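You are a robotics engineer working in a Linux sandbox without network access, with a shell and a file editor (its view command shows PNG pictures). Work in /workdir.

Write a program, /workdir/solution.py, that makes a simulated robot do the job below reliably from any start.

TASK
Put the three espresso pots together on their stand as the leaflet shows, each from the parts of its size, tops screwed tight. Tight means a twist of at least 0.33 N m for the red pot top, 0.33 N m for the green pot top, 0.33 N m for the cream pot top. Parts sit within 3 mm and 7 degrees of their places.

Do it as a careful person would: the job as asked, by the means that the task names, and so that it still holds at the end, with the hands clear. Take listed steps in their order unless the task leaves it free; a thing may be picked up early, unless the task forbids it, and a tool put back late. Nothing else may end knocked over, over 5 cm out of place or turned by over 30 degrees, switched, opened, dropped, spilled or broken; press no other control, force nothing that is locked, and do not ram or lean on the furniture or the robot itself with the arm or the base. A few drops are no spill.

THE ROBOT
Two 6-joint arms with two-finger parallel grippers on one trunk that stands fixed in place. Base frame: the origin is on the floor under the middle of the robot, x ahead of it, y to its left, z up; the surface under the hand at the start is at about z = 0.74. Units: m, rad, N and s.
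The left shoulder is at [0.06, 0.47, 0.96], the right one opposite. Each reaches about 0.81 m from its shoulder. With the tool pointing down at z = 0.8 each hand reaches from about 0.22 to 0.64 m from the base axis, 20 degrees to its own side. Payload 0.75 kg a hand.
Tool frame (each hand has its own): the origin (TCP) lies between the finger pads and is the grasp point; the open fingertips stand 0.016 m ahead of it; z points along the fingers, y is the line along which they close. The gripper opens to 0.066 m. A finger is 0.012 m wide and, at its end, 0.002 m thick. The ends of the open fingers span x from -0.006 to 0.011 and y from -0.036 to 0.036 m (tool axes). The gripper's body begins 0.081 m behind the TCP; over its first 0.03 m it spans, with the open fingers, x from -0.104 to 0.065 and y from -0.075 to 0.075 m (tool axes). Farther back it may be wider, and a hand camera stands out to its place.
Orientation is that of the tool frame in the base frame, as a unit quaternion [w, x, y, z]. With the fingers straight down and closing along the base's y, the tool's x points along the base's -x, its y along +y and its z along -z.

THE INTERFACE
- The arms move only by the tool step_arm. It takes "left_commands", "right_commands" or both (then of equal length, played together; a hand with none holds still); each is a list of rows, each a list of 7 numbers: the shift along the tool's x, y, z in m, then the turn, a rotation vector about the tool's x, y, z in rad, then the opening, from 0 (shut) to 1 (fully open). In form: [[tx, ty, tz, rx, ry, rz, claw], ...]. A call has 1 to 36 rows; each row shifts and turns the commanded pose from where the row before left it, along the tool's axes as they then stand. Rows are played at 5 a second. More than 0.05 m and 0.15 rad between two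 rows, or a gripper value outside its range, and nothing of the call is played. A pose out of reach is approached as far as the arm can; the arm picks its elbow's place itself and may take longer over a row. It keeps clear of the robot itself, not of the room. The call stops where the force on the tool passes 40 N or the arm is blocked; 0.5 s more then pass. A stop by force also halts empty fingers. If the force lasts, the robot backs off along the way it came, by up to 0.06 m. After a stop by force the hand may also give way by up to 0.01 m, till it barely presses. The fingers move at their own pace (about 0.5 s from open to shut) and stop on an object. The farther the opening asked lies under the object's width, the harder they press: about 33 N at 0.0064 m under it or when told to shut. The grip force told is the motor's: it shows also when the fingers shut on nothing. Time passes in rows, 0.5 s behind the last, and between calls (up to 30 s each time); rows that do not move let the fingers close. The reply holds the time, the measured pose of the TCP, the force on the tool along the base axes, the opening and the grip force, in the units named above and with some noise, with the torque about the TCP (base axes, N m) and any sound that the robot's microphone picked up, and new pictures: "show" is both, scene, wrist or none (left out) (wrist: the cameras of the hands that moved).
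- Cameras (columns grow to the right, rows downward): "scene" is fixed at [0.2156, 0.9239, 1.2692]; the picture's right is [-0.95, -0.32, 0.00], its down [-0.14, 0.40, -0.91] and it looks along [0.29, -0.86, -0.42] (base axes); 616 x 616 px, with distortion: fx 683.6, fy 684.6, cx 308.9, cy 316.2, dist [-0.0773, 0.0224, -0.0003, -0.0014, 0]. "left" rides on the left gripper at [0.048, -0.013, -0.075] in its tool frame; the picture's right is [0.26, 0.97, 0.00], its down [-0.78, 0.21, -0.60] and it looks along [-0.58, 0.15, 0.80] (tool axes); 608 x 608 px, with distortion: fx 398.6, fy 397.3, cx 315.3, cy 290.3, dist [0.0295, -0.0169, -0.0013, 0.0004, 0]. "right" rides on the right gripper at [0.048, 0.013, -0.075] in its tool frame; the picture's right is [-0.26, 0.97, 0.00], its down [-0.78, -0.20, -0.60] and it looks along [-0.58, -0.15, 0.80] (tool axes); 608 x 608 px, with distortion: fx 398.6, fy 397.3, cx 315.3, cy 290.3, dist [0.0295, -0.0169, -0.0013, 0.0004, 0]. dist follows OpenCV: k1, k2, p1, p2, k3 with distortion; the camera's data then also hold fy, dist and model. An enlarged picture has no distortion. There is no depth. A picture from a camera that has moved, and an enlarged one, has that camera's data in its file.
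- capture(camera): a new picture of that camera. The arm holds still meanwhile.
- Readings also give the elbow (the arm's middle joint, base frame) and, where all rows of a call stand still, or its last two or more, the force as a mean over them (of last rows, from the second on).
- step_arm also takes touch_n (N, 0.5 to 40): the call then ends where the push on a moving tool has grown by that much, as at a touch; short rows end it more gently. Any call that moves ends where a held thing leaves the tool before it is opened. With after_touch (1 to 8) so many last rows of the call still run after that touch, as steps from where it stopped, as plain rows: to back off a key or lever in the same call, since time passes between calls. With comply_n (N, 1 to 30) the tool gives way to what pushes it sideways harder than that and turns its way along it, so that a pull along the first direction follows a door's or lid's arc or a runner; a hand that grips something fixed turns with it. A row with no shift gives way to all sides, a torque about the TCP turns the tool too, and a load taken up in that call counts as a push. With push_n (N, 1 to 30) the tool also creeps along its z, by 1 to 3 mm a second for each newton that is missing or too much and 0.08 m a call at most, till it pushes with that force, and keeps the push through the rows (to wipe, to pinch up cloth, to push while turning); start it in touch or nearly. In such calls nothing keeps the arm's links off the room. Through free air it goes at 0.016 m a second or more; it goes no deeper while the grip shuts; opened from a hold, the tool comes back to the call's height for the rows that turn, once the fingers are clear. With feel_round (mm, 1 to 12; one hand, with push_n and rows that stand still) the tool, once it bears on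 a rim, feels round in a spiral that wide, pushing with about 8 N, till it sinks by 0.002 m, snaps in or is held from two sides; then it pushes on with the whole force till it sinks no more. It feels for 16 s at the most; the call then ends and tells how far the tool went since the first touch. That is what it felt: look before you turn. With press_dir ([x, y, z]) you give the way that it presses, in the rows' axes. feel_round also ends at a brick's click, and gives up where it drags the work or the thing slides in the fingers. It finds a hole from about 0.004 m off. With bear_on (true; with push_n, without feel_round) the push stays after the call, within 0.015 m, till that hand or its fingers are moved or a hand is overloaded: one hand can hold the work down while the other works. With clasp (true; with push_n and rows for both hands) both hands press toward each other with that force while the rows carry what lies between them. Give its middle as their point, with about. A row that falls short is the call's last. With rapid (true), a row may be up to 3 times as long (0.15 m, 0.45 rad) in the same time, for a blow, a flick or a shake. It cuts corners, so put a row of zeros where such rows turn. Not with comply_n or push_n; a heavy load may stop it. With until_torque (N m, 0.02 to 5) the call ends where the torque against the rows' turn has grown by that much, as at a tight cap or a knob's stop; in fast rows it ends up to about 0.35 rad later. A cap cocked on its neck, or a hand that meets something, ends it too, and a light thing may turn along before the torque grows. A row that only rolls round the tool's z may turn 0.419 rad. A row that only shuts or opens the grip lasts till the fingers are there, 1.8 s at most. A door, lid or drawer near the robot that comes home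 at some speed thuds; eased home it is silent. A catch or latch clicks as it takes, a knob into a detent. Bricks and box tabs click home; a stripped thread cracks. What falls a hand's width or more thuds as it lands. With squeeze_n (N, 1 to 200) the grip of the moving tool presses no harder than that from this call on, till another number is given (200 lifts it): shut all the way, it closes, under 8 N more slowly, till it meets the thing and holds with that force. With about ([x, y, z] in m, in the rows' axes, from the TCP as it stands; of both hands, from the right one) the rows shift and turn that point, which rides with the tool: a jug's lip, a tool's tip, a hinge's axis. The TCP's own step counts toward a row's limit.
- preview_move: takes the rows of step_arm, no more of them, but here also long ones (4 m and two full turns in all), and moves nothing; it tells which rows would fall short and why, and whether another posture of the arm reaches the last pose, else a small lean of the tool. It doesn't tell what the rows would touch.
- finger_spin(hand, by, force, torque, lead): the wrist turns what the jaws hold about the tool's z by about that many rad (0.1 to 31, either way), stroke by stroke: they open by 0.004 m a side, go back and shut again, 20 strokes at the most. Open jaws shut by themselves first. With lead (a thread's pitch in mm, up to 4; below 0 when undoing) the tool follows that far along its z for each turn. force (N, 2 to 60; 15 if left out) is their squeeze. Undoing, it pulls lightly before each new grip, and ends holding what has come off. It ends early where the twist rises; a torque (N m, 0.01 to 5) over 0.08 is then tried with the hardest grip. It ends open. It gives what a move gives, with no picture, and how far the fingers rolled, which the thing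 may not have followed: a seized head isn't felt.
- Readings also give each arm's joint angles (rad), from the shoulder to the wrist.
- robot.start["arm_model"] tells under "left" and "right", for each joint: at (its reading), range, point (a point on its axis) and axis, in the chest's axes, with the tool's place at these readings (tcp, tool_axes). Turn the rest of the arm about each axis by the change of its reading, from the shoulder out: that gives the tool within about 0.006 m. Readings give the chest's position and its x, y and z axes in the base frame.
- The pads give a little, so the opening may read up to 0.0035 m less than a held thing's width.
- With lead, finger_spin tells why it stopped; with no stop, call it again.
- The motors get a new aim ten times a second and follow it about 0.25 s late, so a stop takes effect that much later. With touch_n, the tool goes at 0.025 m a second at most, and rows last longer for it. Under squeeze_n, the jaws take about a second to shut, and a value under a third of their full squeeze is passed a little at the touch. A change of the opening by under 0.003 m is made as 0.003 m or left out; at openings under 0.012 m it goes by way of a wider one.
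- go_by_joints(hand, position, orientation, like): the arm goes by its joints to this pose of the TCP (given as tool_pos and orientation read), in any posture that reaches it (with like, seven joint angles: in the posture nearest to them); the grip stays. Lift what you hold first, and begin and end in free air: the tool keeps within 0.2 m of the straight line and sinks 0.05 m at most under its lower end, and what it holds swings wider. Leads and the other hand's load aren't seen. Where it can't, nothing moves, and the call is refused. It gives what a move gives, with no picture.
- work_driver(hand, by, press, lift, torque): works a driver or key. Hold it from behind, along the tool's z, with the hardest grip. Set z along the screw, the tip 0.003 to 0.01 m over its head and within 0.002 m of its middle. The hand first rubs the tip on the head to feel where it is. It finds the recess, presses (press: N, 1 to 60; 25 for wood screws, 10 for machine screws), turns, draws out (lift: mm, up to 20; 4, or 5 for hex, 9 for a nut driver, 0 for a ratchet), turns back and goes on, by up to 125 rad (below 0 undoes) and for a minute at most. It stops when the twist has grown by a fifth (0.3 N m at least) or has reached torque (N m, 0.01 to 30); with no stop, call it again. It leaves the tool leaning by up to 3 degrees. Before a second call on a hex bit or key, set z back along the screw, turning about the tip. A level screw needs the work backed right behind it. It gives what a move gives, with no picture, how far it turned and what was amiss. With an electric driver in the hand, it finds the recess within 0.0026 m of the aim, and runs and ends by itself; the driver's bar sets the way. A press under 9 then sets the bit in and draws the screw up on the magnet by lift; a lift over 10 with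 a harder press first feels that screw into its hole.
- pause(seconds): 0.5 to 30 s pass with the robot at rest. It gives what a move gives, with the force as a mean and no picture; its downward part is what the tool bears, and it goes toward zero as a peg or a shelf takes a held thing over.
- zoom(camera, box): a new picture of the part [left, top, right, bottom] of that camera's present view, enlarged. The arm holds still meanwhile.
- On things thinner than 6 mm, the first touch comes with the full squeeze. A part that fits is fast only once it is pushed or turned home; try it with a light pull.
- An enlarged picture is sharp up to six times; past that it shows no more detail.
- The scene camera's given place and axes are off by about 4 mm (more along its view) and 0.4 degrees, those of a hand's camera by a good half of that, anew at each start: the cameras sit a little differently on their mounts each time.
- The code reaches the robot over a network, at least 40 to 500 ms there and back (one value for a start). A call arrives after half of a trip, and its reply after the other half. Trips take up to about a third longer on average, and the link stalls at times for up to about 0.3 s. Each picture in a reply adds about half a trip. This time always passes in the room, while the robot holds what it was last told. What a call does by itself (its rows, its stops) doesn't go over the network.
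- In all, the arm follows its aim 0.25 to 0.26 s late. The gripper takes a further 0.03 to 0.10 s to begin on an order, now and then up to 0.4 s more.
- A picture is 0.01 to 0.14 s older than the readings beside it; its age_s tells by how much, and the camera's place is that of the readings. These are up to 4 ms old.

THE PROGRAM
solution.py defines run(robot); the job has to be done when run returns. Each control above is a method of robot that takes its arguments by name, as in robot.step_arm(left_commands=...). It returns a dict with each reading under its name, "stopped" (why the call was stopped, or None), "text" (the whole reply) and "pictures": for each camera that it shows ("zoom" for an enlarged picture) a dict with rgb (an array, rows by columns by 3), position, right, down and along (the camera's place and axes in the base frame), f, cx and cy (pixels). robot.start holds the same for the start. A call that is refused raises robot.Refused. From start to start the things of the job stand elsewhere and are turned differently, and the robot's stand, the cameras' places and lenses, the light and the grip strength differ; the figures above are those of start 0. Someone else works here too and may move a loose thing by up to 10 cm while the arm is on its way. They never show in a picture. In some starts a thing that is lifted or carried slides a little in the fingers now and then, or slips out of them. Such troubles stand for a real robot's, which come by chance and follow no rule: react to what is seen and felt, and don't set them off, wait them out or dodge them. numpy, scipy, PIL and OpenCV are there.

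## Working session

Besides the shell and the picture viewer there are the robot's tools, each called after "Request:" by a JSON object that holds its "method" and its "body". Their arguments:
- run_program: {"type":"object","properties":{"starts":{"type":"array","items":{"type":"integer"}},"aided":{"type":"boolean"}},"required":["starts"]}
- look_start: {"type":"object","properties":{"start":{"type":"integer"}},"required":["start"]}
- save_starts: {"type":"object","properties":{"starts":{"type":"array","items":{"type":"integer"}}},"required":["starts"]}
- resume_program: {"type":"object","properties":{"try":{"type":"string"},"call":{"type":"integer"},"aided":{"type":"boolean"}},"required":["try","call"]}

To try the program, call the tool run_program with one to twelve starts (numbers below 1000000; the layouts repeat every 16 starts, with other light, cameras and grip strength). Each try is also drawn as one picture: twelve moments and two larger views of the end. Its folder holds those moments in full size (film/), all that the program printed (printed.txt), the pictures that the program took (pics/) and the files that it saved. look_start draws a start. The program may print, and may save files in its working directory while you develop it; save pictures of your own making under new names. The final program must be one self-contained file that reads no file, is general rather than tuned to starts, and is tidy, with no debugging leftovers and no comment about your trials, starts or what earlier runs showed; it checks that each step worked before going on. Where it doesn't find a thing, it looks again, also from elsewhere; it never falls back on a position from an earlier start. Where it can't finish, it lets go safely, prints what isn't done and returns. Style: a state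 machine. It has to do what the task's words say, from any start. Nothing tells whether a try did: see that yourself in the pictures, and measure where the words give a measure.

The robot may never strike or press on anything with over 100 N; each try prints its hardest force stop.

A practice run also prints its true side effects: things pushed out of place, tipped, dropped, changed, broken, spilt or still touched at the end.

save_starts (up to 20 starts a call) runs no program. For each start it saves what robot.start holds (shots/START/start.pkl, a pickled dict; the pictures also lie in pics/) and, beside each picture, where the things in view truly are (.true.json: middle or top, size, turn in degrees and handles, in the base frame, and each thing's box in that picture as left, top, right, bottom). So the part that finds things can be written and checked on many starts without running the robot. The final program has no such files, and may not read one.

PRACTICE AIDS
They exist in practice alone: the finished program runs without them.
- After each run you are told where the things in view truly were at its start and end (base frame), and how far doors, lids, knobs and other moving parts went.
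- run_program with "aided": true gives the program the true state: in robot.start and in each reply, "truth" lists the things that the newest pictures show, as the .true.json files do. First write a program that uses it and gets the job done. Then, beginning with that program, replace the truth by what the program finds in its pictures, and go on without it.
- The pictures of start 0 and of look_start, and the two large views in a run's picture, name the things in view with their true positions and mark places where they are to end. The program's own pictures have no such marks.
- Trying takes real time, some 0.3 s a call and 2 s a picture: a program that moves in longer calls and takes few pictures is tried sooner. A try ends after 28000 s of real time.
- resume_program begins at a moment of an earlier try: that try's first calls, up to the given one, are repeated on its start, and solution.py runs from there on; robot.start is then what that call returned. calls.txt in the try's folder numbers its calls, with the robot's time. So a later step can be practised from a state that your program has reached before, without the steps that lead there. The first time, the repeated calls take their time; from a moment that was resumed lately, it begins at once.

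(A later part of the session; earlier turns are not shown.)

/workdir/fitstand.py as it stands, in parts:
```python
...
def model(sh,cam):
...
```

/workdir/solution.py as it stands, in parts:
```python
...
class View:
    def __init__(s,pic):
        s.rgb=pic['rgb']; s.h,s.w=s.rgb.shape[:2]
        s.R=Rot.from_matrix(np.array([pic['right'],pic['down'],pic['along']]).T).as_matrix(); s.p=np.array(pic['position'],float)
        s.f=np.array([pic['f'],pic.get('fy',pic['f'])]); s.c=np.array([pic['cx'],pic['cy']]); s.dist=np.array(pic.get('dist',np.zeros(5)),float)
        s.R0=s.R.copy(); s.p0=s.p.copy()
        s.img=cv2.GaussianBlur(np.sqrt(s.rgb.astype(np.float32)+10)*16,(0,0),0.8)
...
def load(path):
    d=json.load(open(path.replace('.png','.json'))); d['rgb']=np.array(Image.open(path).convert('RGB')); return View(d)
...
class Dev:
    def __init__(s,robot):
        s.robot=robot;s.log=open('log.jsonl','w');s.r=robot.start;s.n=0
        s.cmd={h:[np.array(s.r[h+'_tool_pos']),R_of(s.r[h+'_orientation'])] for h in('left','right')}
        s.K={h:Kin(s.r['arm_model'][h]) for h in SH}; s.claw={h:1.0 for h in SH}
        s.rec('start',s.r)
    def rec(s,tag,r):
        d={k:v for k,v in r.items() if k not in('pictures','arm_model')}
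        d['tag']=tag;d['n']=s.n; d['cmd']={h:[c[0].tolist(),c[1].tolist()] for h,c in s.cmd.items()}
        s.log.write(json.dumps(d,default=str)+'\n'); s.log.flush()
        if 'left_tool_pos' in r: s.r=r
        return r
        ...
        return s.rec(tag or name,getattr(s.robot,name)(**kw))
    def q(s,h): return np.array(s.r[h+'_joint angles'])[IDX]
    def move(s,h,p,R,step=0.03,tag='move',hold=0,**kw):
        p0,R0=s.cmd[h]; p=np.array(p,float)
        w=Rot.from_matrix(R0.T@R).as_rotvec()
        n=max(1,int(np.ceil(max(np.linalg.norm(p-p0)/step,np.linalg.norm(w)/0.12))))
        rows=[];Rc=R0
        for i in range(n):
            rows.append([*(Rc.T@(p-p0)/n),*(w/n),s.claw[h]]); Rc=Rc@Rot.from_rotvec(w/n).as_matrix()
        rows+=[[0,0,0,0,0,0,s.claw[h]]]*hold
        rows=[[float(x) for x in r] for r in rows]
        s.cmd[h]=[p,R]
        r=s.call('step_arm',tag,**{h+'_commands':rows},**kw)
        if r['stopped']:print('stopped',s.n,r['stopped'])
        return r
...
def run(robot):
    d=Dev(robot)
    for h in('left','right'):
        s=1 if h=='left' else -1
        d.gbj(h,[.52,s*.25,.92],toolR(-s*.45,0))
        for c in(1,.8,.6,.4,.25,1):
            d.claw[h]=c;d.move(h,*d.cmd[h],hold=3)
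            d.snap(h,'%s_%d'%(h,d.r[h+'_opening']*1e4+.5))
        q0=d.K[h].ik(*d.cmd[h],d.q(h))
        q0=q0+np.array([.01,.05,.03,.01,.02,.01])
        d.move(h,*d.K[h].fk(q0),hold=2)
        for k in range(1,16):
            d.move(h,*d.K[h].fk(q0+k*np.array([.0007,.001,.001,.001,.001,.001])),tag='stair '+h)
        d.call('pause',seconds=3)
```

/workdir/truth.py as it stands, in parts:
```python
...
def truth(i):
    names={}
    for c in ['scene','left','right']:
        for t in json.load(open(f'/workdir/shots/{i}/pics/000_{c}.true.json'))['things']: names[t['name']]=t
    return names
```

View /workdir/v/a.png

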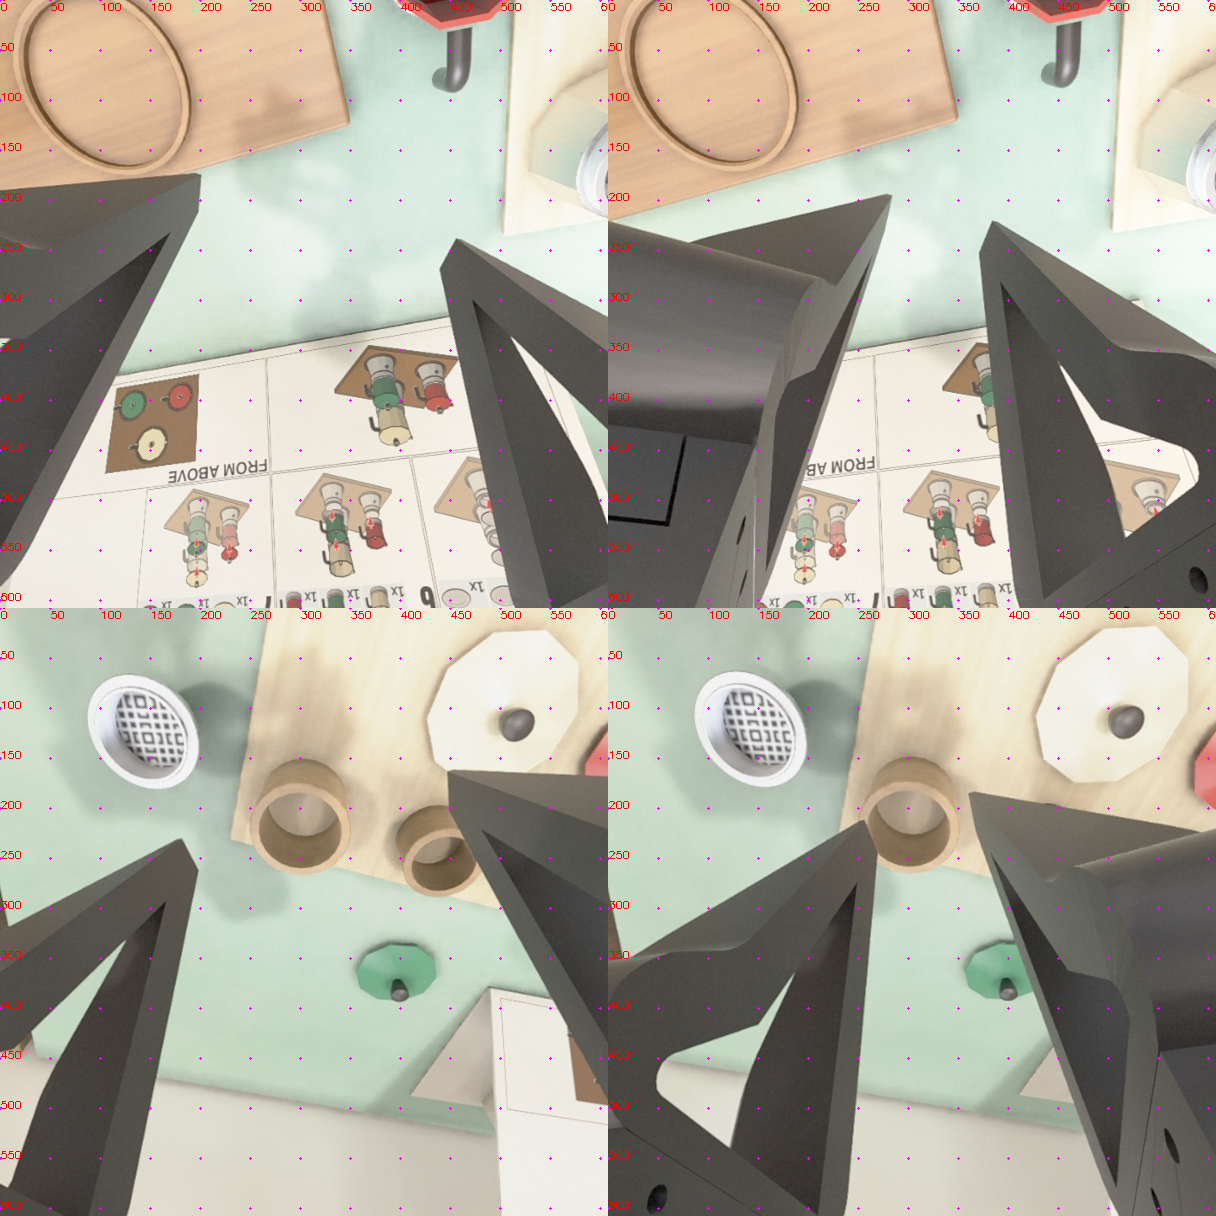

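```bash
mkdir -p /workdir/src && cd /workdir && cat > src/10_base.py <<'E'
import itertools

import cv2
import numpy as np
from scipy.optimize import least_squares
from scipy.spatial.transform import Rotation

MM = 0.001
DEG = np.pi / 180
X, Y, Z = 0, 1, 2
TABLE = 0.74
BOARD = TABLE + 8 * MM


class Trouble(Exception):
    """A step did not have the outcome that it should have."""


# ---------------------------------------------------------------- geometry

def turn(axis, angle):
    """Pose (4 x 4) turned about a coordinate axis; an array of angles gives an array of poses."""
    angle = np.asarray(angle, float)
    pose = np.zeros(angle.shape + (4, 4)) + np.eye(4)
    i, j = (axis + 1) % 3, (axis + 2) % 3
    pose[..., i, i] = pose[..., j, j] = np.cos(angle)
    pose[..., j, i] = np.sin(angle)
    pose[..., i, j] = -np.sin(angle)
    return pose


def shift(x=0.0, y=0.0, z=0.0):
    pose = np.eye(4)
    pose[:3, 3] = x, y, z
    return pose


def nudged(pose, step):
    """The pose shifted by step[:3] and turned about its own origin by step[3:], in the outer axes."""
    result = pose.copy()
    result[:3, 3] += step[:3]
    result[:3, :3] = cv2.Rodrigues(np.array(step[3:6], float))[0] @ pose[:3, :3]
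    return result


def between(first, second):
    """The step that nudges the first pose into the second."""
    twist = Rotation.from_matrix(second[:3, :3] @ first[:3, :3].T).as_rotvec()
    return np.r_[second[:3, 3] - first[:3, 3], twist]


def inverse(pose):
    return np.linalg.inv(pose)


def apply(pose, points):
    return np.asarray(points) @ np.swapaxes(pose[..., :3, :3], -1, -2) + (
        pose[..., None, :3, 3] if pose.ndim > 2 else pose[:3, 3])


def length(vectors):
    return np.linalg.norm(vectors, axis=-1)


def unit(vectors):
    return vectors / (length(vectors)[..., None] + 1e-12)


def wrapped(angle, period=2 * np.pi):
    return (angle + period / 2) % period - period / 2


def tilt_of(pose):
    return np.arccos(np.clip(pose[2, 2], -1, 1))


def yaw_of(pose):
    return np.arctan2(pose[1, 0] - pose[0, 1], pose[0, 0] + pose[1, 1])


def tool_down(heading, lean=0.0):
    """Tool pose with the fingers down, leant toward the heading and closing across it."""
    return turn(Z, heading) @ turn(Y, np.pi - lean)
E
cat > src/20_arm.py <<'E'


# ---------------------------------------------------------------- the arms

UPPER_ARM, FOREARM, HAND, ELBOW_BEND = 0.3059, 0.3001, 0.1998, 0.196
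FULL_OPENING = 66 * MM
REAL_JOINTS = [0, 1, 3, 4, 5, 6]
JOINT_RANGE = np.array([[-3.0, -1.7, 0.5, -2.95, 0.25, -3.0], [3.0, 1.17, 3.0, 2.95, 2.14, 3.0]])
LAG_RISING = np.array([3.5, -3, 0, 3, 4, 4]) * 1e-3
LAG_FALLING = np.array([-3.5, 0, -14, -3, -6, -4]) * 1e-3
LAG_PER_LEVER = -0.09
JOINT_GRAIN = np.array([2, 3, 3, 4, 4, 8]) * 1e-3


class Arm:
    """Kinematics of one arm, and moves that allow for the sag and friction of its soft joints.

    Joint vectors are as the motors read them. Poses are true ones: they include the joint
    offsets and the flex that the calibration has found.
    """

    def __init__(self, robot, side):
        self.robot, self.side = robot, side
        self.mirror = -1 if side == "left" else 1
        self.signs = np.array([self.mirror, 1, 1, self.mirror, 1, self.mirror])
        start = robot.start
        self.shoulder = np.add(start["arm_model"][side]["point"][1], start["chest position"])
        self.offsets, self.flex = np.zeros(6), np.zeros(6)
        self.extra_lag = np.zeros((2, 6))
        self.rising = np.ones(6, bool)
        self.claw = 1.0
        self.read(start)
        self.aim, self.goal = self.q.copy(), self.q.copy()
        tool = self.frames(self.q)[5]
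        self.mount = inverse(tool) @ camera_pose(start["pictures"][side])

    def frames(self, q):
        """The frame of each joint; the last is the tool's."""
        q = np.asarray(q)
        waist = shift(*self.shoulder) @ turn(Z, q[..., 0])
        upper = waist @ turn(Y, q[..., 1] + ELBOW_BEND)
        fore = upper @ shift(z=UPPER_ARM) @ turn(Y, q[..., 2] - ELBOW_BEND)
        roll = fore @ shift(z=FOREARM) @ turn(Z, q[..., 3])
        wrist = roll @ turn(Y, q[..., 4])
        return waist, upper, fore, roll, wrist, wrist @ shift(z=HAND) @ turn(Z, q[..., 5])

    def jacobian(self, q, point=(0, 0, 0)):
        """Motion of a point of the tool, and the tool's turn, per radian of each joint."""
        frames = self.frames(q)
        tip = (frames[5] @ shift(*point))[..., :3, 3]
        axes = np.stack([f[..., :3, k] for f, k in zip(frames, (Z, Y, Y, Z, Y, Z))], -2)
        levers = tip[..., None, :] - np.stack([f[..., :3, 3] for f in frames], -2)
        return np.swapaxes(np.concatenate([np.cross(axes, levers), axes], -1), -1, -2)

    def levers(self, q):
        return -self.jacobian(q)[..., 2, :]

    def pose(self, q=None):
        q = self.q if q is None else q
        return self.frames(q + self.offsets + self.flex * self.levers(q))[5]

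    def solve(self, pose):
        """Joint angles of an ideal arm for a tool pose; NaN where it is out of reach."""
        wrist = pose[..., :3, 3] - HAND * pose[..., :3, 2] - self.shoulder
        waist = np.arctan2(wrist[..., 1], wrist[..., 0])
        out, up = np.hypot(wrist[..., 0], wrist[..., 1]), wrist[..., 2]
        cosine = (out ** 2 + up ** 2 - UPPER_ARM ** 2 - FOREARM ** 2) / (2 * UPPER_ARM * FOREARM)
        bend = np.arccos(np.where(np.abs(cosine) < 1, cosine, np.nan))
        upper = np.arctan2(out, up) - np.arctan2(FOREARM * np.sin(bend), UPPER_ARM + FOREARM * np.cos(bend))
        m = turn(Y, -upper - bend) @ turn(Z, -waist) @ pose
        return np.stack([waist, upper - ELBOW_BEND, bend + ELBOW_BEND,
                         np.arctan2(m[..., 1, 2], m[..., 0, 2]), np.arccos(np.clip(m[..., 2, 2], -1, 1)),
                         np.arctan2(m[..., 2, 1], -m[..., 2, 0])], -1)

    def joints(self, pose):
        """The readings at which the tool truly has this pose."""
        q = self.solve(pose) - self.offsets
        return q - self.flex * self.levers(q)

    def margin(self, q):
        """How far joint vectors stay within the usable range; negative if they do not."""
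        return np.nan_to_num(np.minimum(q - JOINT_RANGE[0], JOINT_RANGE[1] - q).min(-1), nan=-1.0)

    def read(self, reply):
        """Takes in the readings of a reply; the finely given TCP refines the coarse joint angles."""
        q = np.array(reply[self.side + "_joint angles"])[REAL_JOINTS] * self.signs
        slope = self.jacobian(q)[:3]
        miss = reply[self.side + "_tool_pos"] - self.frames(q)[5][:3, 3]
        self.q = q + slope.T @ np.linalg.solve(slope @ slope.T + 0.03 * np.eye(3), miss)
        self.opening = reply[self.side + "_opening"]
        self.reply = reply
        return reply

    def lag(self, q, rising):
        """How far the command has to lead the joints while each of them rises or falls."""
        falling = LAG_FALLING + self.extra_lag[0] + np.eye(6)[1] * LAG_PER_LEVER * self.levers(q)
        return np.where(rising, LAG_RISING + self.extra_lag[1], falling)

    def rows(self, aims, claw):
        """Rows for step_arm that take the commanded pose through these joint vectors."""
        rows = []
        poses = self.frames(np.vstack([self.aim, aims]))[5]
        for last, pose in zip(poses, poses[1:]):
            step = between(last, pose)
            count = int(max(length(step[:3]) / 0.049, length(step[3:]) / 0.148)) + 1
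            for k in range(count):
                axes = nudged(last, step * k / count)[:3, :3]
                rows.append([*(step[:3] @ axes / count), *(step[3:] @ axes / count), claw])
        self.aim = np.array(aims[-1])
        return np.array(rows).tolist()

    def send(self, aims, **options):
        rows = self.rows(aims, self.claw)
        for first in range(0, len(rows), 36):
            command = {self.side + "_commands": rows[first:first + 36]}
            reply = self.read(self.robot.step_arm(**command, **options))
            if reply["stopped"]:
                raise Trouble(f"the {self.side} arm was stopped: {reply['stopped']}")
        return reply

    def synchronise(self):
        """Makes the commanded pose known again by sending the arm to where it already is."""
        self.aim = self.q + self.lag(self.q, np.array([1, 0, 0, 1, 0, 1], bool)) * 0.7
        self.goal = self.q.copy()
        pose = self.frames(self.aim)[5]
        x, y, z, w = Rotation.from_matrix(pose[:3, :3]).as_quat()
        self.read(self.robot.go_by_joints(hand=self.side, position=pose[:3, 3].tolist(), orientation=[w, x, y, z],
                                          like=self.reply[self.side + "_joint angles"]))

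    def paced(self, path, speed):
        """One joint vector a row along the path, with a gentle start and end."""
        poses = self.frames(path)[5]
        turned = length(np.diff(poses[:, :3, :3], axis=0).reshape(-1, 9)) / np.sqrt(2)
        cost = np.max([length(np.diff(poses[:, :3, 3], axis=0)) / 0.04, turned / 0.125,
                       np.abs(np.diff(path, axis=0)).max(1) / 0.2], axis=0) / speed
        cost = np.r_[0, np.cumsum(cost + 1e-9)]
        count = int(np.ceil(cost[-1] + 1.4))
        steps = np.minimum(np.minimum(np.arange(count), np.arange(count)[::-1]) + 1.0, 2.5)
        moments = np.cumsum(steps) / steps.sum() * cost[-1]
        return np.stack([np.interp(moments, cost, column) for column in path.T], 1)

    def follow(self, path, speed=1.0, rest=0, free=True):
        """Moves along a path of joint vectors. In free air, the lag that is left refines the lag model."""
        if self.margin(path[1:]).min() < -0.04:
            raise Trouble(f"a pose is out of the {self.side} arm's reach")
        points = self.paced(path, speed)
        aims, travel = [], np.zeros(6)
        for step, q in zip(np.diff(np.vstack([path[0], points]), axis=0), points):
            rising = np.where(np.abs(step) > 1e-4, step > 0, self.rising)
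            travel = np.where(rising == self.rising, travel, 0) + np.abs(step)
            self.rising = rising
            aims.append(q + self.lag(q, rising))
        self.goal = path[-1]
        self.send(aims + aims[-1:] * rest)
        if free:
            gain = np.clip(travel / 0.02, 0, 0.6)
            self.extra_lag[self.rising.astype(int), range(6)] += gain * np.clip(self.goal - self.q, -0.015, 0.015)

    def straight(self, *poses):
        """Joint path along straight lines from the present goal through the poses."""
        corners = [self.pose(self.goal), *poses]
        return self.joints(np.array([corners[0]] + [
            nudged(a, between(a, b) * share) for a, b in zip(corners, corners[1:]) for share in np.linspace(0.1, 1, 10)]))

    def glide(self, *poses, **options):
        self.follow(self.straight(*poses), **options)

    def settle(self, pose, point=(0, 0, 0), across=0.4 * MM, along=0.7 * MM, tries=7):
        """Trims single joints until a point of the tool is where this pose has it."""
        self.goal = self.joints(pose)
        scale = np.array([across, across, along, 0.012, 0.012, 0.02])
        for _ in range(tries):
            miss = between(self.pose() @ shift(*point), pose @ shift(*point)) / scale
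            if max(length(miss[:2]), *np.abs(miss[2:])) < 1:
                return True
            step = self.best_trim(self.jacobian(self.q, point) / scale[:, None], miss)
            rising = np.where(step != 0, step > 0, self.rising)
            reversed_aim = self.q + self.lag(self.q, rising) * 1.0
            aim = np.where(rising == self.rising, self.aim, reversed_aim) + step
            self.rising = rising
            self.send([aim])
        return False

    def best_trim(self, slope, miss):
        """The joint steps that do away with the miss at the least risk of sticking or jumping."""
        best, least = np.zeros(6), np.inf
        risk = length(slope.T) * JOINT_GRAIN * 0.4
        for chosen in itertools.product((False, True), repeat=6):
            chosen = np.array(chosen)
            if chosen.any():
                step = np.zeros(6)
                step[chosen] = np.linalg.lstsq(slope[:, chosen], miss, rcond=None)[0]
                doubt = np.where((step > 0) == self.rising, 1.0, 1.5) * risk
                cost = np.sum((miss - slope @ step) ** 2) + np.sum(doubt[chosen] ** 2)
                if cost < least:
                    best, least = step, cost
        return best

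    def grip(self, opening, rest=2, **options):
        self.claw = float(np.clip(opening / FULL_OPENING, 0, 1))
        return self.send([self.aim] * (1 + rest), **options)


def camera_pose(picture):
    pose = shift(*picture["position"])
    pose[:3, :3] = Rotation.from_matrix(np.array([picture[k] for k in ("right", "down", "along")]).T).as_matrix()
    return pose
E
cat > dev.py <<'E'


import json as _json, pickle as _pickle, time as _time
np.set_printoptions(precision=4, suppress=True, linewidth=200)
class Rec:
    """dev wrapper: logs calls and saves pictures under the call number"""
    def __init__(s, robot, n=0):
        s.robot=robot; s.n=n; s.start=robot.start; s.Refused=robot.Refused; s.log=open('log.jsonl','w'); s.truth={}
        s.note(robot.start)
    def note(s,r):
        for t in r.get('truth',[]) or []: s.truth[t['name']]=dict(t,n=s.n)
    def __getattr__(s,name):
        def call(**kw):
            s.n+=1
            r=getattr(s.robot,name)(**kw); s.note(r)
            d={k:v for k,v in r.items() if k not in('pictures','text','chest axes','chest position')}
            d.update(n=s.n,call=name,kw={k:(len(v) if 'commands' in k else v) for k,v in kw.items()})
            if name not in('step_arm','capture','zoom','pause','go_by_joints') or r.get('stopped') or len(kw)>1: d['text']=r.get('text')
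            s.log.write(_json.dumps(d,default=str)+'\n'); s.log.flush()
            return r
        return call
def dump(name,obj): _pickle.dump(obj,open(name+'.pkl','wb'))
def savepic(robot,pic,name,**extra):
    d=dict(pic,**extra); d['rgb']=cv2.imencode('.png',pic['rgb'][...,::-1],[cv2.IMWRITE_PNG_COMPRESSION,1])[1].tobytes()
    dump('p%04d_%s'%(robot.n,name),d)
E
cat > build.sh <<'E'
#!/bin/bash
# build.sh [extra files]: solution.py = src/* + extras
cd /workdir; cat src/*.py "$@" > solution.py; cat src/*.py > lib.py; python3 -m py_compile solution.py
E
chmod +x build.sh
cat > exp.py <<'E'
def run(robot):
    robot=Rec(robot); rng=np.random.default_rng(1)
    for side in('left','right'):
        a=Arm(robot,side); a.synchronise()
        for k in range(7):
            while True:
                p=np.array([rng.uniform(.33,.65),-a.mirror*rng.uniform(.05,.45),.88])
                az=np.arctan2(*(p-a.shoulder)[1::-1])
                T=shift(*p)@tool_down(az+rng.uniform(-.6,.6),rng.uniform(0,.45))
                if a.margin(a.joints(T))>.05:break
            a.follow(np.linspace(a.goal,a.joints(shift(z=.04)@T),20))
            out=[]
            def e(T): return ' '.join('%.1f'%v for v in between(a.pose(),T)[:3]*1e3)
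            out.append(e(shift(z=.04)@T))
            a.glide(T,speed=.5); out.append(e(T))
            for i in range(7):
                n=robot.n; a.settle(T,tries=1)
                if robot.n==n:break
                out.append(e(T))
            T2=shift(z=-.007)@T
            a.glide(T2,speed=.1);out.append('D '+e(T2))
            print(side,' | '.join(out))
            a.glide(shift(z=.05)@T)
        print(a.extra_lag*1e3)
        a.follow(np.linspace(a.goal,a.joints(shift(.3,-a.mirror*.45,1.)@tool_down(0)),20))
E
./build.sh dev.py exp.py; python3 -c "
from lib import *
import pickle
class R: start=pickle.load(open('shots/0/start.pkl','rb'))
for s in('left','right'):
    a=Arm(R,s);print(a.q,a.joints(a.pose()),a.pose()[:3,3],a.levers(a.q),a.mount[:3,3])
"
```

```text
[-1.11486597e+00  7.31279805e-01  4.89010052e-01  4.77709866e-05
  1.93580469e+00 -1.11400000e+00] [-1.11486597e+00  7.31279805e-01  4.89010052e-01  4.77709866e-05
  1.93580469e+00 -1.11400000e+00] [ 2.90580262e-01 -1.77161975e-04  1.04691118e+00] [ 0.00000000e+00  5.23673391e-01  2.78956220e-01 -8.37375620e-06
 -2.89737701e-03  0.00000000e+00] [ 0.0481492  -0.01207894 -0.07544816]
[ 2.87475681e-01  1.54628918e-01  1.64345361e+00 -2.58295905e-04
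  1.35080763e+00  2.86000000e-01] [ 2.87475681e-01  1.54628918e-01  1.64345361e+00 -2.58295905e-04
  1.35080763e+00  2.86000000e-01] [ 0.4397606  -0.35777032  0.97997057] [-0.00000000e+00  3.95996989e-01  2.90923848e-01  4.90684946e-05
 -1.45803065e-03 -0.00000000e+00] [ 0.04726062  0.01356905 -0.07503512]
```

Request:
{"method": "run_program", "body": {"starts": [0,1]}}

```text
start 0: the program ran to its end; ended at 181 s after 154 calls; force stops 0; side effects: none; picture: runs/006_start0/film.png
truly, at the start (base frame, m): pot stand middle [0.471, -0.042, 0.749], turned -71.0 degrees; small pot boiler middle [0.518, 0.223, 0.773], turned -152.0 degrees; small coffee basket middle [0.712, -0.334, 0.763], turned -54.0 degrees; small gasket middle [0.459, -0.348, 0.757], turned -91.0 degrees; small filter disc middle [0.377, -0.434, 0.757], turned -91.0 degrees; red pot lid middle [0.564, -0.542, 0.756], turned -92.0 degrees; medium pot boiler middle [0.761, 0.249, 0.769], turned 99.0 degrees; medium coffee basket middle [0.712, -0.418, 0.767], turned 77.0 degrees; medium gasket middle [0.457, -0.436, 0.757], turned -91.0 degrees; medium filter disc middle [0.38, -0.258, 0.757], turned -91.0 degrees; green pot lid middle [0.414, -0.554, 0.756], turned 140.0 degrees; large pot boiler middle [0.358, 0.27, 0.781], turned -4.0 degrees; large coffee basket middle [0.755, -0.571, 0.771], turned 111.0 degrees; large gasket middle [0.46, -0.26, 0.757], turned -91.0 degrees; large filter disc middle [0.379, -0.346, 0.757], turned -91.0 degrees; cream pot lid middle [0.541, -0.349, 0.764], turned -91.0 degrees
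truly, at the end (base frame, m): pot stand middle [0.471, -0.042, 0.749], turned -71.0 degrees; small pot boiler middle [0.518, 0.223, 0.773], turned -152.0 degrees; small coffee basket middle [0.712, -0.334, 0.763], turned -54.0 degrees; small gasket middle [0.459, -0.348, 0.757], turned -91.0 degrees; small filter disc middle [0.377, -0.434, 0.757], turned -91.0 degrees; red pot lid middle [0.564, -0.542, 0.756], turned -92.0 degrees; medium pot boiler middle [0.761, 0.249, 0.769], turned 99.0 degrees; medium coffee basket middle [0.712, -0.418, 0.767], turned 77.0 degrees; medium gasket middle [0.457, -0.436, 0.757], turned -91.0 degrees; medium filter disc middle [0.38, -0.258, 0.757], turned -91.0 degrees; green pot lid middle [0.414, -0.554, 0.756], turned 140.0 degrees; large pot boiler middle [0.358, 0.27, 0.781], turned -4.0 degrees; large coffee basket middle [0.755, -0.571, 0.771], turned 111.0 degrees; large gasket middle [0.46, -0.26, 0.757], turned -91.0 degrees; large filter disc middle [0.379, -0.346, 0.757], turned -91.0 degrees; cream pot lid middle [0.541, -0.349, 0.764], turned -91.0 degrees
left -0.9 1.2 1.4 | 1.0 -1.3 0.3 | 0.8 -0.3 0.8 | -0.4 0.2 0.7 | -0.3 -0.7 1.1 | -0.4 0.1 0.3 | -0.5 0.4 -0.4 | 0.2 -0.5 -0.1 | 0.7 0.3 -0.1 | D 0.1 1.9 0.4
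left -1.7 -0.1 -0.9 | -0.7 1.6 -0.6 | 0.7 -0.1 1.2 | 1.4 -0.5 1.4 | 0.4 -0.2 0.8 | -0.5 0.0 -1.4 | -0.2 0.2 0.9 | 0.1 0.2 2.1 | 0.6 0.5 2.3 | D 1.6 1.6 -0.1
left -0.6 0.6 -2.4 | 1.7 1.1 0.7 | 0.4 -0.8 3.4 | -0.2 -0.2 2.7 | -0.8 0.0 0.4 | -0.8 0.6 -3.8 | -0.6 0.5 -0.9 | 0.6 0.3 -0.4 | 0.4 0.2 -0.7 | D 1.0 0.9 0.7
left -0.1 -3.5 -2.7 | -1.3 -2.4 -3.9 | 0.2 0.4 0.9 | 0.5 -0.2 1.1 | 0.2 -0.3 -0.4 | D 0.4 -1.3 0.1
left -0.3 -1.2 0.6 | -1.1 2.7 -0.7 | -0.1 -0.5 0.8 | 0.5 -0.7 0.9 | -0.2 0.6 0.8 | -0.3 0.7 0.6 | 0.5 -0.3 0.3 | 0.6 -0.3 0.2 | -0.4 0.7 -0.2 | D 1.1 1.7 0.4
left 2.6 0.8 3.2 | 1.5 -0.5 2.1 | 0.1 -0.7 2.1 | -1.7 0.2 -2.8 | -2.3 0.9 -5.6 | 0.0 -0.4 -0.1 | 0.2 -0.5 0.2 | 0.9 0.6 0.2 | -0.2 -1.4 -0.3 | D 0.2 -2.4 3.2
left -2.6 -1.1 1.6 | -3.2 -1.3 -2.3 | 7.2 -1.8 8.0 | 3.7 0.6 5.4 | -0.5 0.6 0.2 | 1.4 -0.9 -1.1 | -0.7 0.4 -1.4 | -1.6 0.5 -2.1 | -0.4 0.3 2.1 | D -0.8 0.9 -4.3
[[-2.9968  5.612  -8.6444  2.2522  1.9965 -2.427 ]
 [-3.578  -6.1091 -3.1306 -0.8609 11.7322 -1.7085]]
right -1.2 -1.1 0.7 | 1.8 0.3 -1.6 | 0.7 0.6 0.4 | 0.8 0.8 1.6 | -1.0 0.3 -1.0 | 0.3 -0.6 1.4 | 1.1 -0.6 1.9 | -0.3 1.0 -2.1 | -0.5 0.5 -1.0 | D 0.3 -0.3 1.2
right -2.6 -1.5 0.5 | -0.8 -1.9 -2.2 | -0.7 0.4 -0.2 | 1.3 1.1 1.3 | 0.7 -0.1 1.2 | -0.2 -0.6 1.3 | 1.5 0.5 1.0 | -0.6 0.5 -0.4 | -0.0 0.2 -0.5 | D -0.3 -1.1 -0.3
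right 1.2 1.7 0.0 | -0.6 -1.5 -2.3 | 0.2 -0.7 -0.6 | 0.8 -0.4 1.3 | -0.3 1.3 1.4 | 0.0 0.8 0.3 | 0.1 0.8 0.2 | 0.5 0.2 0.2 | 0.5 0.2 0.1 | D -0.6 -0.6 0.2
right 0.5 4.2 -1.1 | -0.6 1.6 0.3 | 0.1 -0.5 1.8 | 0.3 0.6 -0.1 | 0.5 0.0 -0.5 | 0.9 -0.7 -0.8 | -0.6 0.3 -1.0 | -0.0 0.5 -0.6 | 0.6 -0.4 -0.7 | D 0.2 -0.1 0.1
right 1.8 2.0 3.3 | 1.7 -0.5 0.5 | -0.1 0.1 1.5 | 0.1 -0.6 -1.6 | -0.9 -0.8 -2.6 | 0.2 -0.3 -0.3 | 0.1 -0.1 -0.6 | -0.4 0.7 -0.9 | 0.0 0.1 -1.1 | D 1.3 -1.9 2.2
right 0.6 -1.7 -6.8 | -1.4 1.0 -3.3 | 0.4 -1.4 1.5 | 0.3 -0.6 1.5 | 0.2 1.2 1.4 | -0.7 -0.0 -0.9 | -0.6 -0.6 -2.0 | -0.3 0.4 -0.2 | 0.7 -0.2 1.4 | D 0.5 -3.0 -0.5
right -0.2 -1.2 1.0 | -0.9 -2.1 0.7 | 0.0 -0.3 2.9 | 2.0 1.6 2.0 | -1.0 0.1 -1.2 | 0.8 0.7 0.8 | 0.9 0.4 1.5 | -1.3 -0.2 1.4 | 0.7 0.4 0.6 | D -0.9 -0.0 0.6
[[-1.1481 -4.1163  8.2484  1.7242  0.978   3.844 ]
 [-0.0701  2.9531  2.1489 -2.6749 -6.1763 -0.3159]]

start 1: the program ran to its end; ended at 161 s after 135 calls; force stops 0; side effects: none; picture: runs/006_start1/film.png
truly, at the start (base frame, m): pot stand middle [0.419, 0.131, 0.749], turned -86.0 degrees; small pot boiler middle [0.452, 0.428, 0.773], turned -165.0 degrees; small coffee basket middle [0.583, -0.025, 0.763], turned -112.0 degrees; small gasket middle [0.408, -0.16, 0.757], turned -90.0 degrees; small filter disc middle [0.328, -0.248, 0.757], turned -90.0 degrees; red pot lid middle [0.49, -0.072, 0.764], turned -90.0 degrees; medium pot boiler middle [0.555, 0.395, 0.777], turned -90.0 degrees; medium coffee basket middle [0.542, -0.332, 0.767], turned 104.0 degrees; medium gasket middle [0.408, -0.248, 0.757], turned -90.0 degrees; medium filter disc middle [0.328, -0.072, 0.757], turned -90.0 degrees; green pot lid middle [0.698, -0.132,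 0.756], turned 84.0 degrees; large pot boiler middle [0.296, 0.357, 0.781], turned 41.0 degrees; large coffee basket middle [0.451, -0.35, 0.771], turned -92.0 degrees; large gasket middle [0.408, -0.072, 0.757], turned -90.0 degrees; large filter disc middle [0.328, -0.16, 0.757], turned -90.0 degrees; cream pot lid middle [0.49, -0.16, 0.764], turned -90.0 degrees
truly, at the end (base frame, m): pot stand middle [0.419, 0.131, 0.749], turned -86.0 degrees; small pot boiler middle [0.452, 0.428, 0.773], turned -165.0 degrees; small coffee basket middle [0.583, -0.025, 0.763], turned -112.0 degrees; small gasket middle [0.408, -0.16, 0.757], turned -90.0 degrees; small filter disc middle [0.328, -0.248, 0.757], turned -90.0 degrees; red pot lid middle [0.49, -0.072, 0.764], turned -90.0 degrees; medium pot boiler middle [0.555, 0.395, 0.777], turned -90.0 degrees; medium coffee basket middle [0.542, -0.332, 0.767], turned 104.0 degrees; medium gasket middle [0.408, -0.248, 0.757], turned -90.0 degrees; medium filter disc middle [0.328, -0.072, 0.757], turned -90.0 degrees; green pot lid middle [0.698, -0.132, 0.756], turned 84.0 degrees; large pot boiler middle [0.296, 0.357, 0.781], turned 41.0 degrees; large coffee basket middle [0.451, -0.35, 0.771], turned -92.0 degrees; large gasket middle [0.408, -0.072, 0.757], turned -90.0 degrees; large filter disc middle [0.328, -0.16, 0.757], turned -90.0 degrees; cream pot lid middle [0.49, -0.16, 0.764], turned -90.0 degrees
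left -0.9 -0.0 -0.5 | -1.2 -1.2 -1.4 | -0.3 -0.2 1.0 | -0.4 0.3 1.2 | 1.9 -0.6 1.4 | 1.5 -0.3 0.8 | -1.4 -0.4 -0.5 | -0.9 0.1 -0.4 | 1.1 -0.2 0.4 | D -0.3 -2.0 -1.2
left 0.4 0.5 2.0 | 1.1 1.1 -0.1 | 0.7 -0.1 1.3 | 0.0 -0.7 1.0 | 0.2 0.4 -1.0 | 0.4 1.0 0.3 | -0.2 -0.1 0.9 | 0.7 -0.7 1.0 | 0.5 -0.2 0.7 | D 0.2 1.0 -0.8
left 0.4 0.4 4.5 | 0.3 0.6 -1.9 | 0.2 -0.6 2.6 | 0.6 -0.5 -1.2 | 0.6 -0.4 -1.7 | -0.9 1.0 -2.7 | -0.7 0.9 -2.2 | 0.6 -0.5 1.8 | 0.6 -0.4 1.6 | D 1.7 -1.4 2.5
left -3.7 1.0 -2.7 | -1.2 -0.8 -1.0 | 0.3 -0.2 0.7 | 0.5 0.1 0.1 | 0.1 0.4 -0.1 | D 0.2 -0.7 -1.0
left 0.0 -0.6 1.7 | 0.7 0.6 -1.4 | -0.1 -0.3 0.6 | D 1.1 1.1 -0.2
left 0.9 0.6 2.8 | 0.3 -0.0 1.1 | 0.3 -0.3 1.6 | 0.4 -0.3 -2.6 | 0.3 -0.5 -2.2 | 1.0 -0.6 2.1 | -0.4 -0.1 1.6 | 0.0 -0.1 0.7 | 0.9 0.2 0.3 | D 0.3 -0.2 0.1
left 0.2 0.1 0.6 | 0.1 -1.7 2.0 | 0.6 -0.0 0.9 | 0.0 0.4 -0.9 | -1.1 1.6 -4.0 | 1.4 -1.2 2.4 | -0.5 0.1 -2.6 | -0.6 0.1 -1.1 | 0.9 -0.5 2.4 | D 1.0 -1.5 2.5
[[ 0.1899  0.13   -5.8928 -1.4301  4.1214  0.6684]
 [ 0.7105  0.6551 -6.5375 -0.6682  1.4607  1.4441]]
right -1.8 -2.4 1.5 | 0.2 0.5 0.2 | 0.3 0.5 0.4 | 0.6 1.0 0.8 | 0.2 -0.4 -1.5 | 0.5 0.3 0.2 | 0.6 0.4 0.4 | -0.2 0.7 0.4 | -0.5 0.1 0.5 | D 0.8 2.0 -0.2
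right 2.8 1.3 2.2 | 1.6 -1.6 2.1 | -0.3 0.0 -2.8 | 0.2 0.4 0.4 | 0.4 0.4 0.9 | 0.8 -0.3 2.4 | -0.5 0.2 -1.5 | -0.3 0.2 0.8 | 0.1 -0.2 1.5 | D 0.3 -0.9 0.6
right -0.4 -1.0 1.0 | 0.2 -1.6 -0.7 | 0.4 0.3 1.8 | 0.3 1.2 1.6 | -0.9 0.6 -1.0 | -0.5 0.6 -0.1 | 0.3 -0.3 0.6 | -0.6 0.6 0.9 | -0.7 1.9 1.2 | D -2.1 0.8 -0.4
right 1.1 2.1 2.0 | -0.7 1.8 0.7 | -0.1 0.4 1.9 | 0.0 -0.5 0.9 | -0.2 -0.4 -0.5 | D -0.4 1.2 0.7
right -1.0 1.6 -2.0 | 0.0 -1.3 1.6 | 0.2 0.1 1.3 | 0.2 0.3 -0.6 | D 0.9 -0.2 -0.3
right -1.9 -0.2 1.6 | 0.9 1.3 -1.4 | 0.9 0.4 0.7 | 1.0 0.6 1.7 | 0.4 -0.5 -1.2 | -1.1 1.1 -1.3 | -0.3 -0.9 0.7 | 0.6 -1.7 -1.5 | -0.3 -0.1 -1.9 | D 1.6 2.0 1.7
right -0.6 -0.5 -0.4 | 0.9 -0.3 0.1 | -0.1 0.6 1.5 | -0.1 0.3 1.0 | -0.1 0.3 0.6 | D 0.4 -0.2 0.4
[[-1.5348 -2.6822  0.9051 -1.4209  0.9039 -2.4244]
 [-0.487   6.0581  0.8642  3.5206 -1.5825  3.073 ]]
```

```bash
cd /workdir && cat > st.py <<'E'
from lib import *
import json,pickle
np.set_printoptions(precision=1,suppress=True,linewidth=200)
class R: start=pickle.load(open('shots/0/start.pkl','rb'))
for f,h in(('runs/005_start1','left'),('runs/005_start2','right')):
    a=Arm(R,h);q0=None
    for l in open(f+'/log.jsonl'):
        r=json.loads(l)
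        if r['tag']=='stair '+h:
            a.read(r);T=np.eye(4);T[:3,3]=r['cmd'][h][0];T[:3,:3]=r['cmd'][h][1];c=a.solve(T)
            if q0 is None:q0=c
            print(r['time_s'],(c-q0)*1e3,(a.q-q0)*1e3,r[h+'_force'],r[h+'_wrist_torque'])
E
python3 st.py
```

```text
15.4 [0. 0. 0. 0. 0. 0.] [ 3.5  2.6  5.   4.3 -4.2  2.1] [-1.8, 1.3, 2.4] [-0.01, -0.21, -0.05]
16.2 [-0.7  1.   1.  -1.   1.  -1. ] [ 3.5  2.9  7.5  4.3 -4.7  2.1] [5.0, -1.7, 4.1] [0.14, 0.1, -0.04]
17.1 [-1.4  2.   2.  -2.   2.  -2. ] [1.4 7.  8.2 1.2 5.4 0.1] [-12.3, 6.5, 0.4] [-0.05, -0.38, -0.05]
17.9 [-2.1  3.   3.  -3.   3.  -3. ] [1.3 8.2 8.  1.2 5.5 0.1] [-9.4, 4.8, 1.1] [-0.04, -0.23, -0.01]
18.8 [-2.8  4.   4.  -4.   4.  -4. ] [0.3 8.6 7.3 0.8 6.4 0.1] [-0.8, 1.5, 3.4] [0.21, 0.22, -0.05]
19.6 [-3.5  5.   5.  -5.   5.  -5. ] [ 0.   9.2  7.6 -2.9  5.8 -1.9] [-1.7, 2.3, 2.4] [0.07, -0.03, -0.08]
20.5 [-4.2  6.   6.  -6.   6.  -6. ] [-0.1  9.4  8.  -3.   6.  -1.9] [2.0, -0.4, 4.3] [0.22, 0.21, -0.01]
21.3 [-4.9  7.   7.  -7.   7.  -7. ] [-2.3 11.5 10.8 -3.   4.6 -2.9] [-6.2, 3.9, 1.3] [-0.12, -0.34, 0.0]
22.2 [-5.6  8.   8.  -8.   8.  -8. ] [-2.9 12.8 10.3 -5.3  6.1 -2.9] [-3.0, 3.0, 2.0] [0.0, -0.18, -0.02]
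23.0 [-6.3  9.   9.  -9.   9.  -9. ] [-3.9 13.2 10.6 -4.9  6.1 -2.9] [4.3, -2.1, 4.1] [0.19, 0.18, -0.07]
24.0 [ -7.  10.  10. -10.  10. -10.] [-5.4 17.5 14.  -4.7  9.7 -4.9] [-6.5, 3.7, 1.7] [-0.16, -0.19, 0.01]
24.8 [ -7.7  11.   11.  -11.   11.  -11. ] [-7.7 18.1 14.3 -5.2  9.7 -6.9] [-3.6, 2.4, 2.1] [0.01, 0.04, -0.02]
25.7 [ -8.4  12.   12.  -12.   12.  -12. ] [ -7.8  17.9  14.3  -8.2   9.8 -11.9] [-1.8, 1.3, 2.6] [0.01, -0.14, -0.03]
26.5 [ -9.1  13.   13.  -13.   13.  -13. ] [ -7.8  18.1  14.7  -8.2  10.  -11.9] [1.9, -0.5, 3.3] [0.18, 0.08, -0.06]
27.4 [ -9.8  14.   14.  -14.   14.  -14. ] [ -8.1  20.9  15.5  -8.4   9.7 -11.9] [-5.2, 3.5, 1.7] [-0.15, -0.31, 0.01]
51.2 [0. 0. 0. 0. 0. 0.] [-3.2  6.5  0.7 -1.2 -6.  -5.1] [-1.2, 0.4, 2.6] [0.05, -0.33, 0.0]
52.1 [0.7 1.  1.  1.  1.  1. ] [-0.3  9.7  0.5 -0.8 -2.7 -4.1] [5.6, 2.2, 3.0] [0.05, 0.1, -0.01]
53.0 [1.4 2.  2.  2.  2.  2. ] [-0.6 12.5  1.3 -0.9  1.2 -4.1] [-5.3, -3.6, 1.8] [0.15, -0.25, -0.01]
54.0 [2.1 3.  3.  3.  3.  3. ] [ 1.5 12.9  1.7 -0.5  1.3 -4.1] [5.9, 2.6, 4.1] [-0.04, 0.08, 0.04]
54.9 [2.8 4.  4.  4.  4.  4. ] [ 2.7 14.6  3.1 -0.8  6.   4.9] [-7.0, -4.3, 2.0] [0.12, -0.25, 0.02]
55.8 [3.5 5.  5.  5.  5.  5. ] [ 4.5 15.   3.8 -0.9  6.3  6.9] [0.0, -0.6, 3.1] [0.03, -0.11, -0.01]
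56.7 [4.2 6.  6.  6.  6.  6. ] [ 4.1 15.5  3.7  5.   6.   6.9] [1.2, -0.5, 4.0] [-0.09, -0.02, 0.03]
57.6 [4.9 7.  7.  7.  7.  7. ] [ 4.1 16.6  6.9  6.   6.7  6.9] [2.3, 0.7, 3.3] [-0.09, 0.1, -0.01]
58.6 [5.6 8.  8.  8.  8.  8. ] [ 4.1 16.5  8.1  6.   6.   6.9] [4.3, 1.1, 3.5] [-0.1, 0.21, 0.01]
59.5 [6.3 9.  9.  9.  9.  9. ] [ 4.3 18.2  8.4  6.1 12.9  6.9] [-6.8, -4.1, 1.2] [0.16, -0.27, -0.01]
60.5 [ 7. 10. 10. 10. 10. 10.] [ 6.  19.6  8.4  5.9 13.2  6.9] [2.4, 0.7, 3.7] [0.01, 0.09, 0.04]
61.4 [ 7.7 11.  11.  11.  11.  11. ] [ 7.5 19.8  8.8  6.1 13.5  8.9] [4.0, 1.7, 4.1] [-0.11, 0.23, 0.02]
62.5 [ 8.4 12.  12.  12.  12.  12. ] [ 7.1 20.5 12.7 12.  12.9  6.9] [1.8, 1.6, 2.9] [0.02, -0.07, -0.02]
63.4 [ 9.1 13.  13.  13.  13.  13. ] [ 7.2 20.6 13.3 12.  12.6  6.9] [1.6, 1.0, 3.8] [-0.04, 0.08, 0.04]
64.3 [ 9.8 14.  14.  14.  14.  14. ] [ 7.3 20.8 14.  12.1 11.1  6.9] [4.4, 2.2, 4.7] [-0.13, 0.29, 0.02]
```

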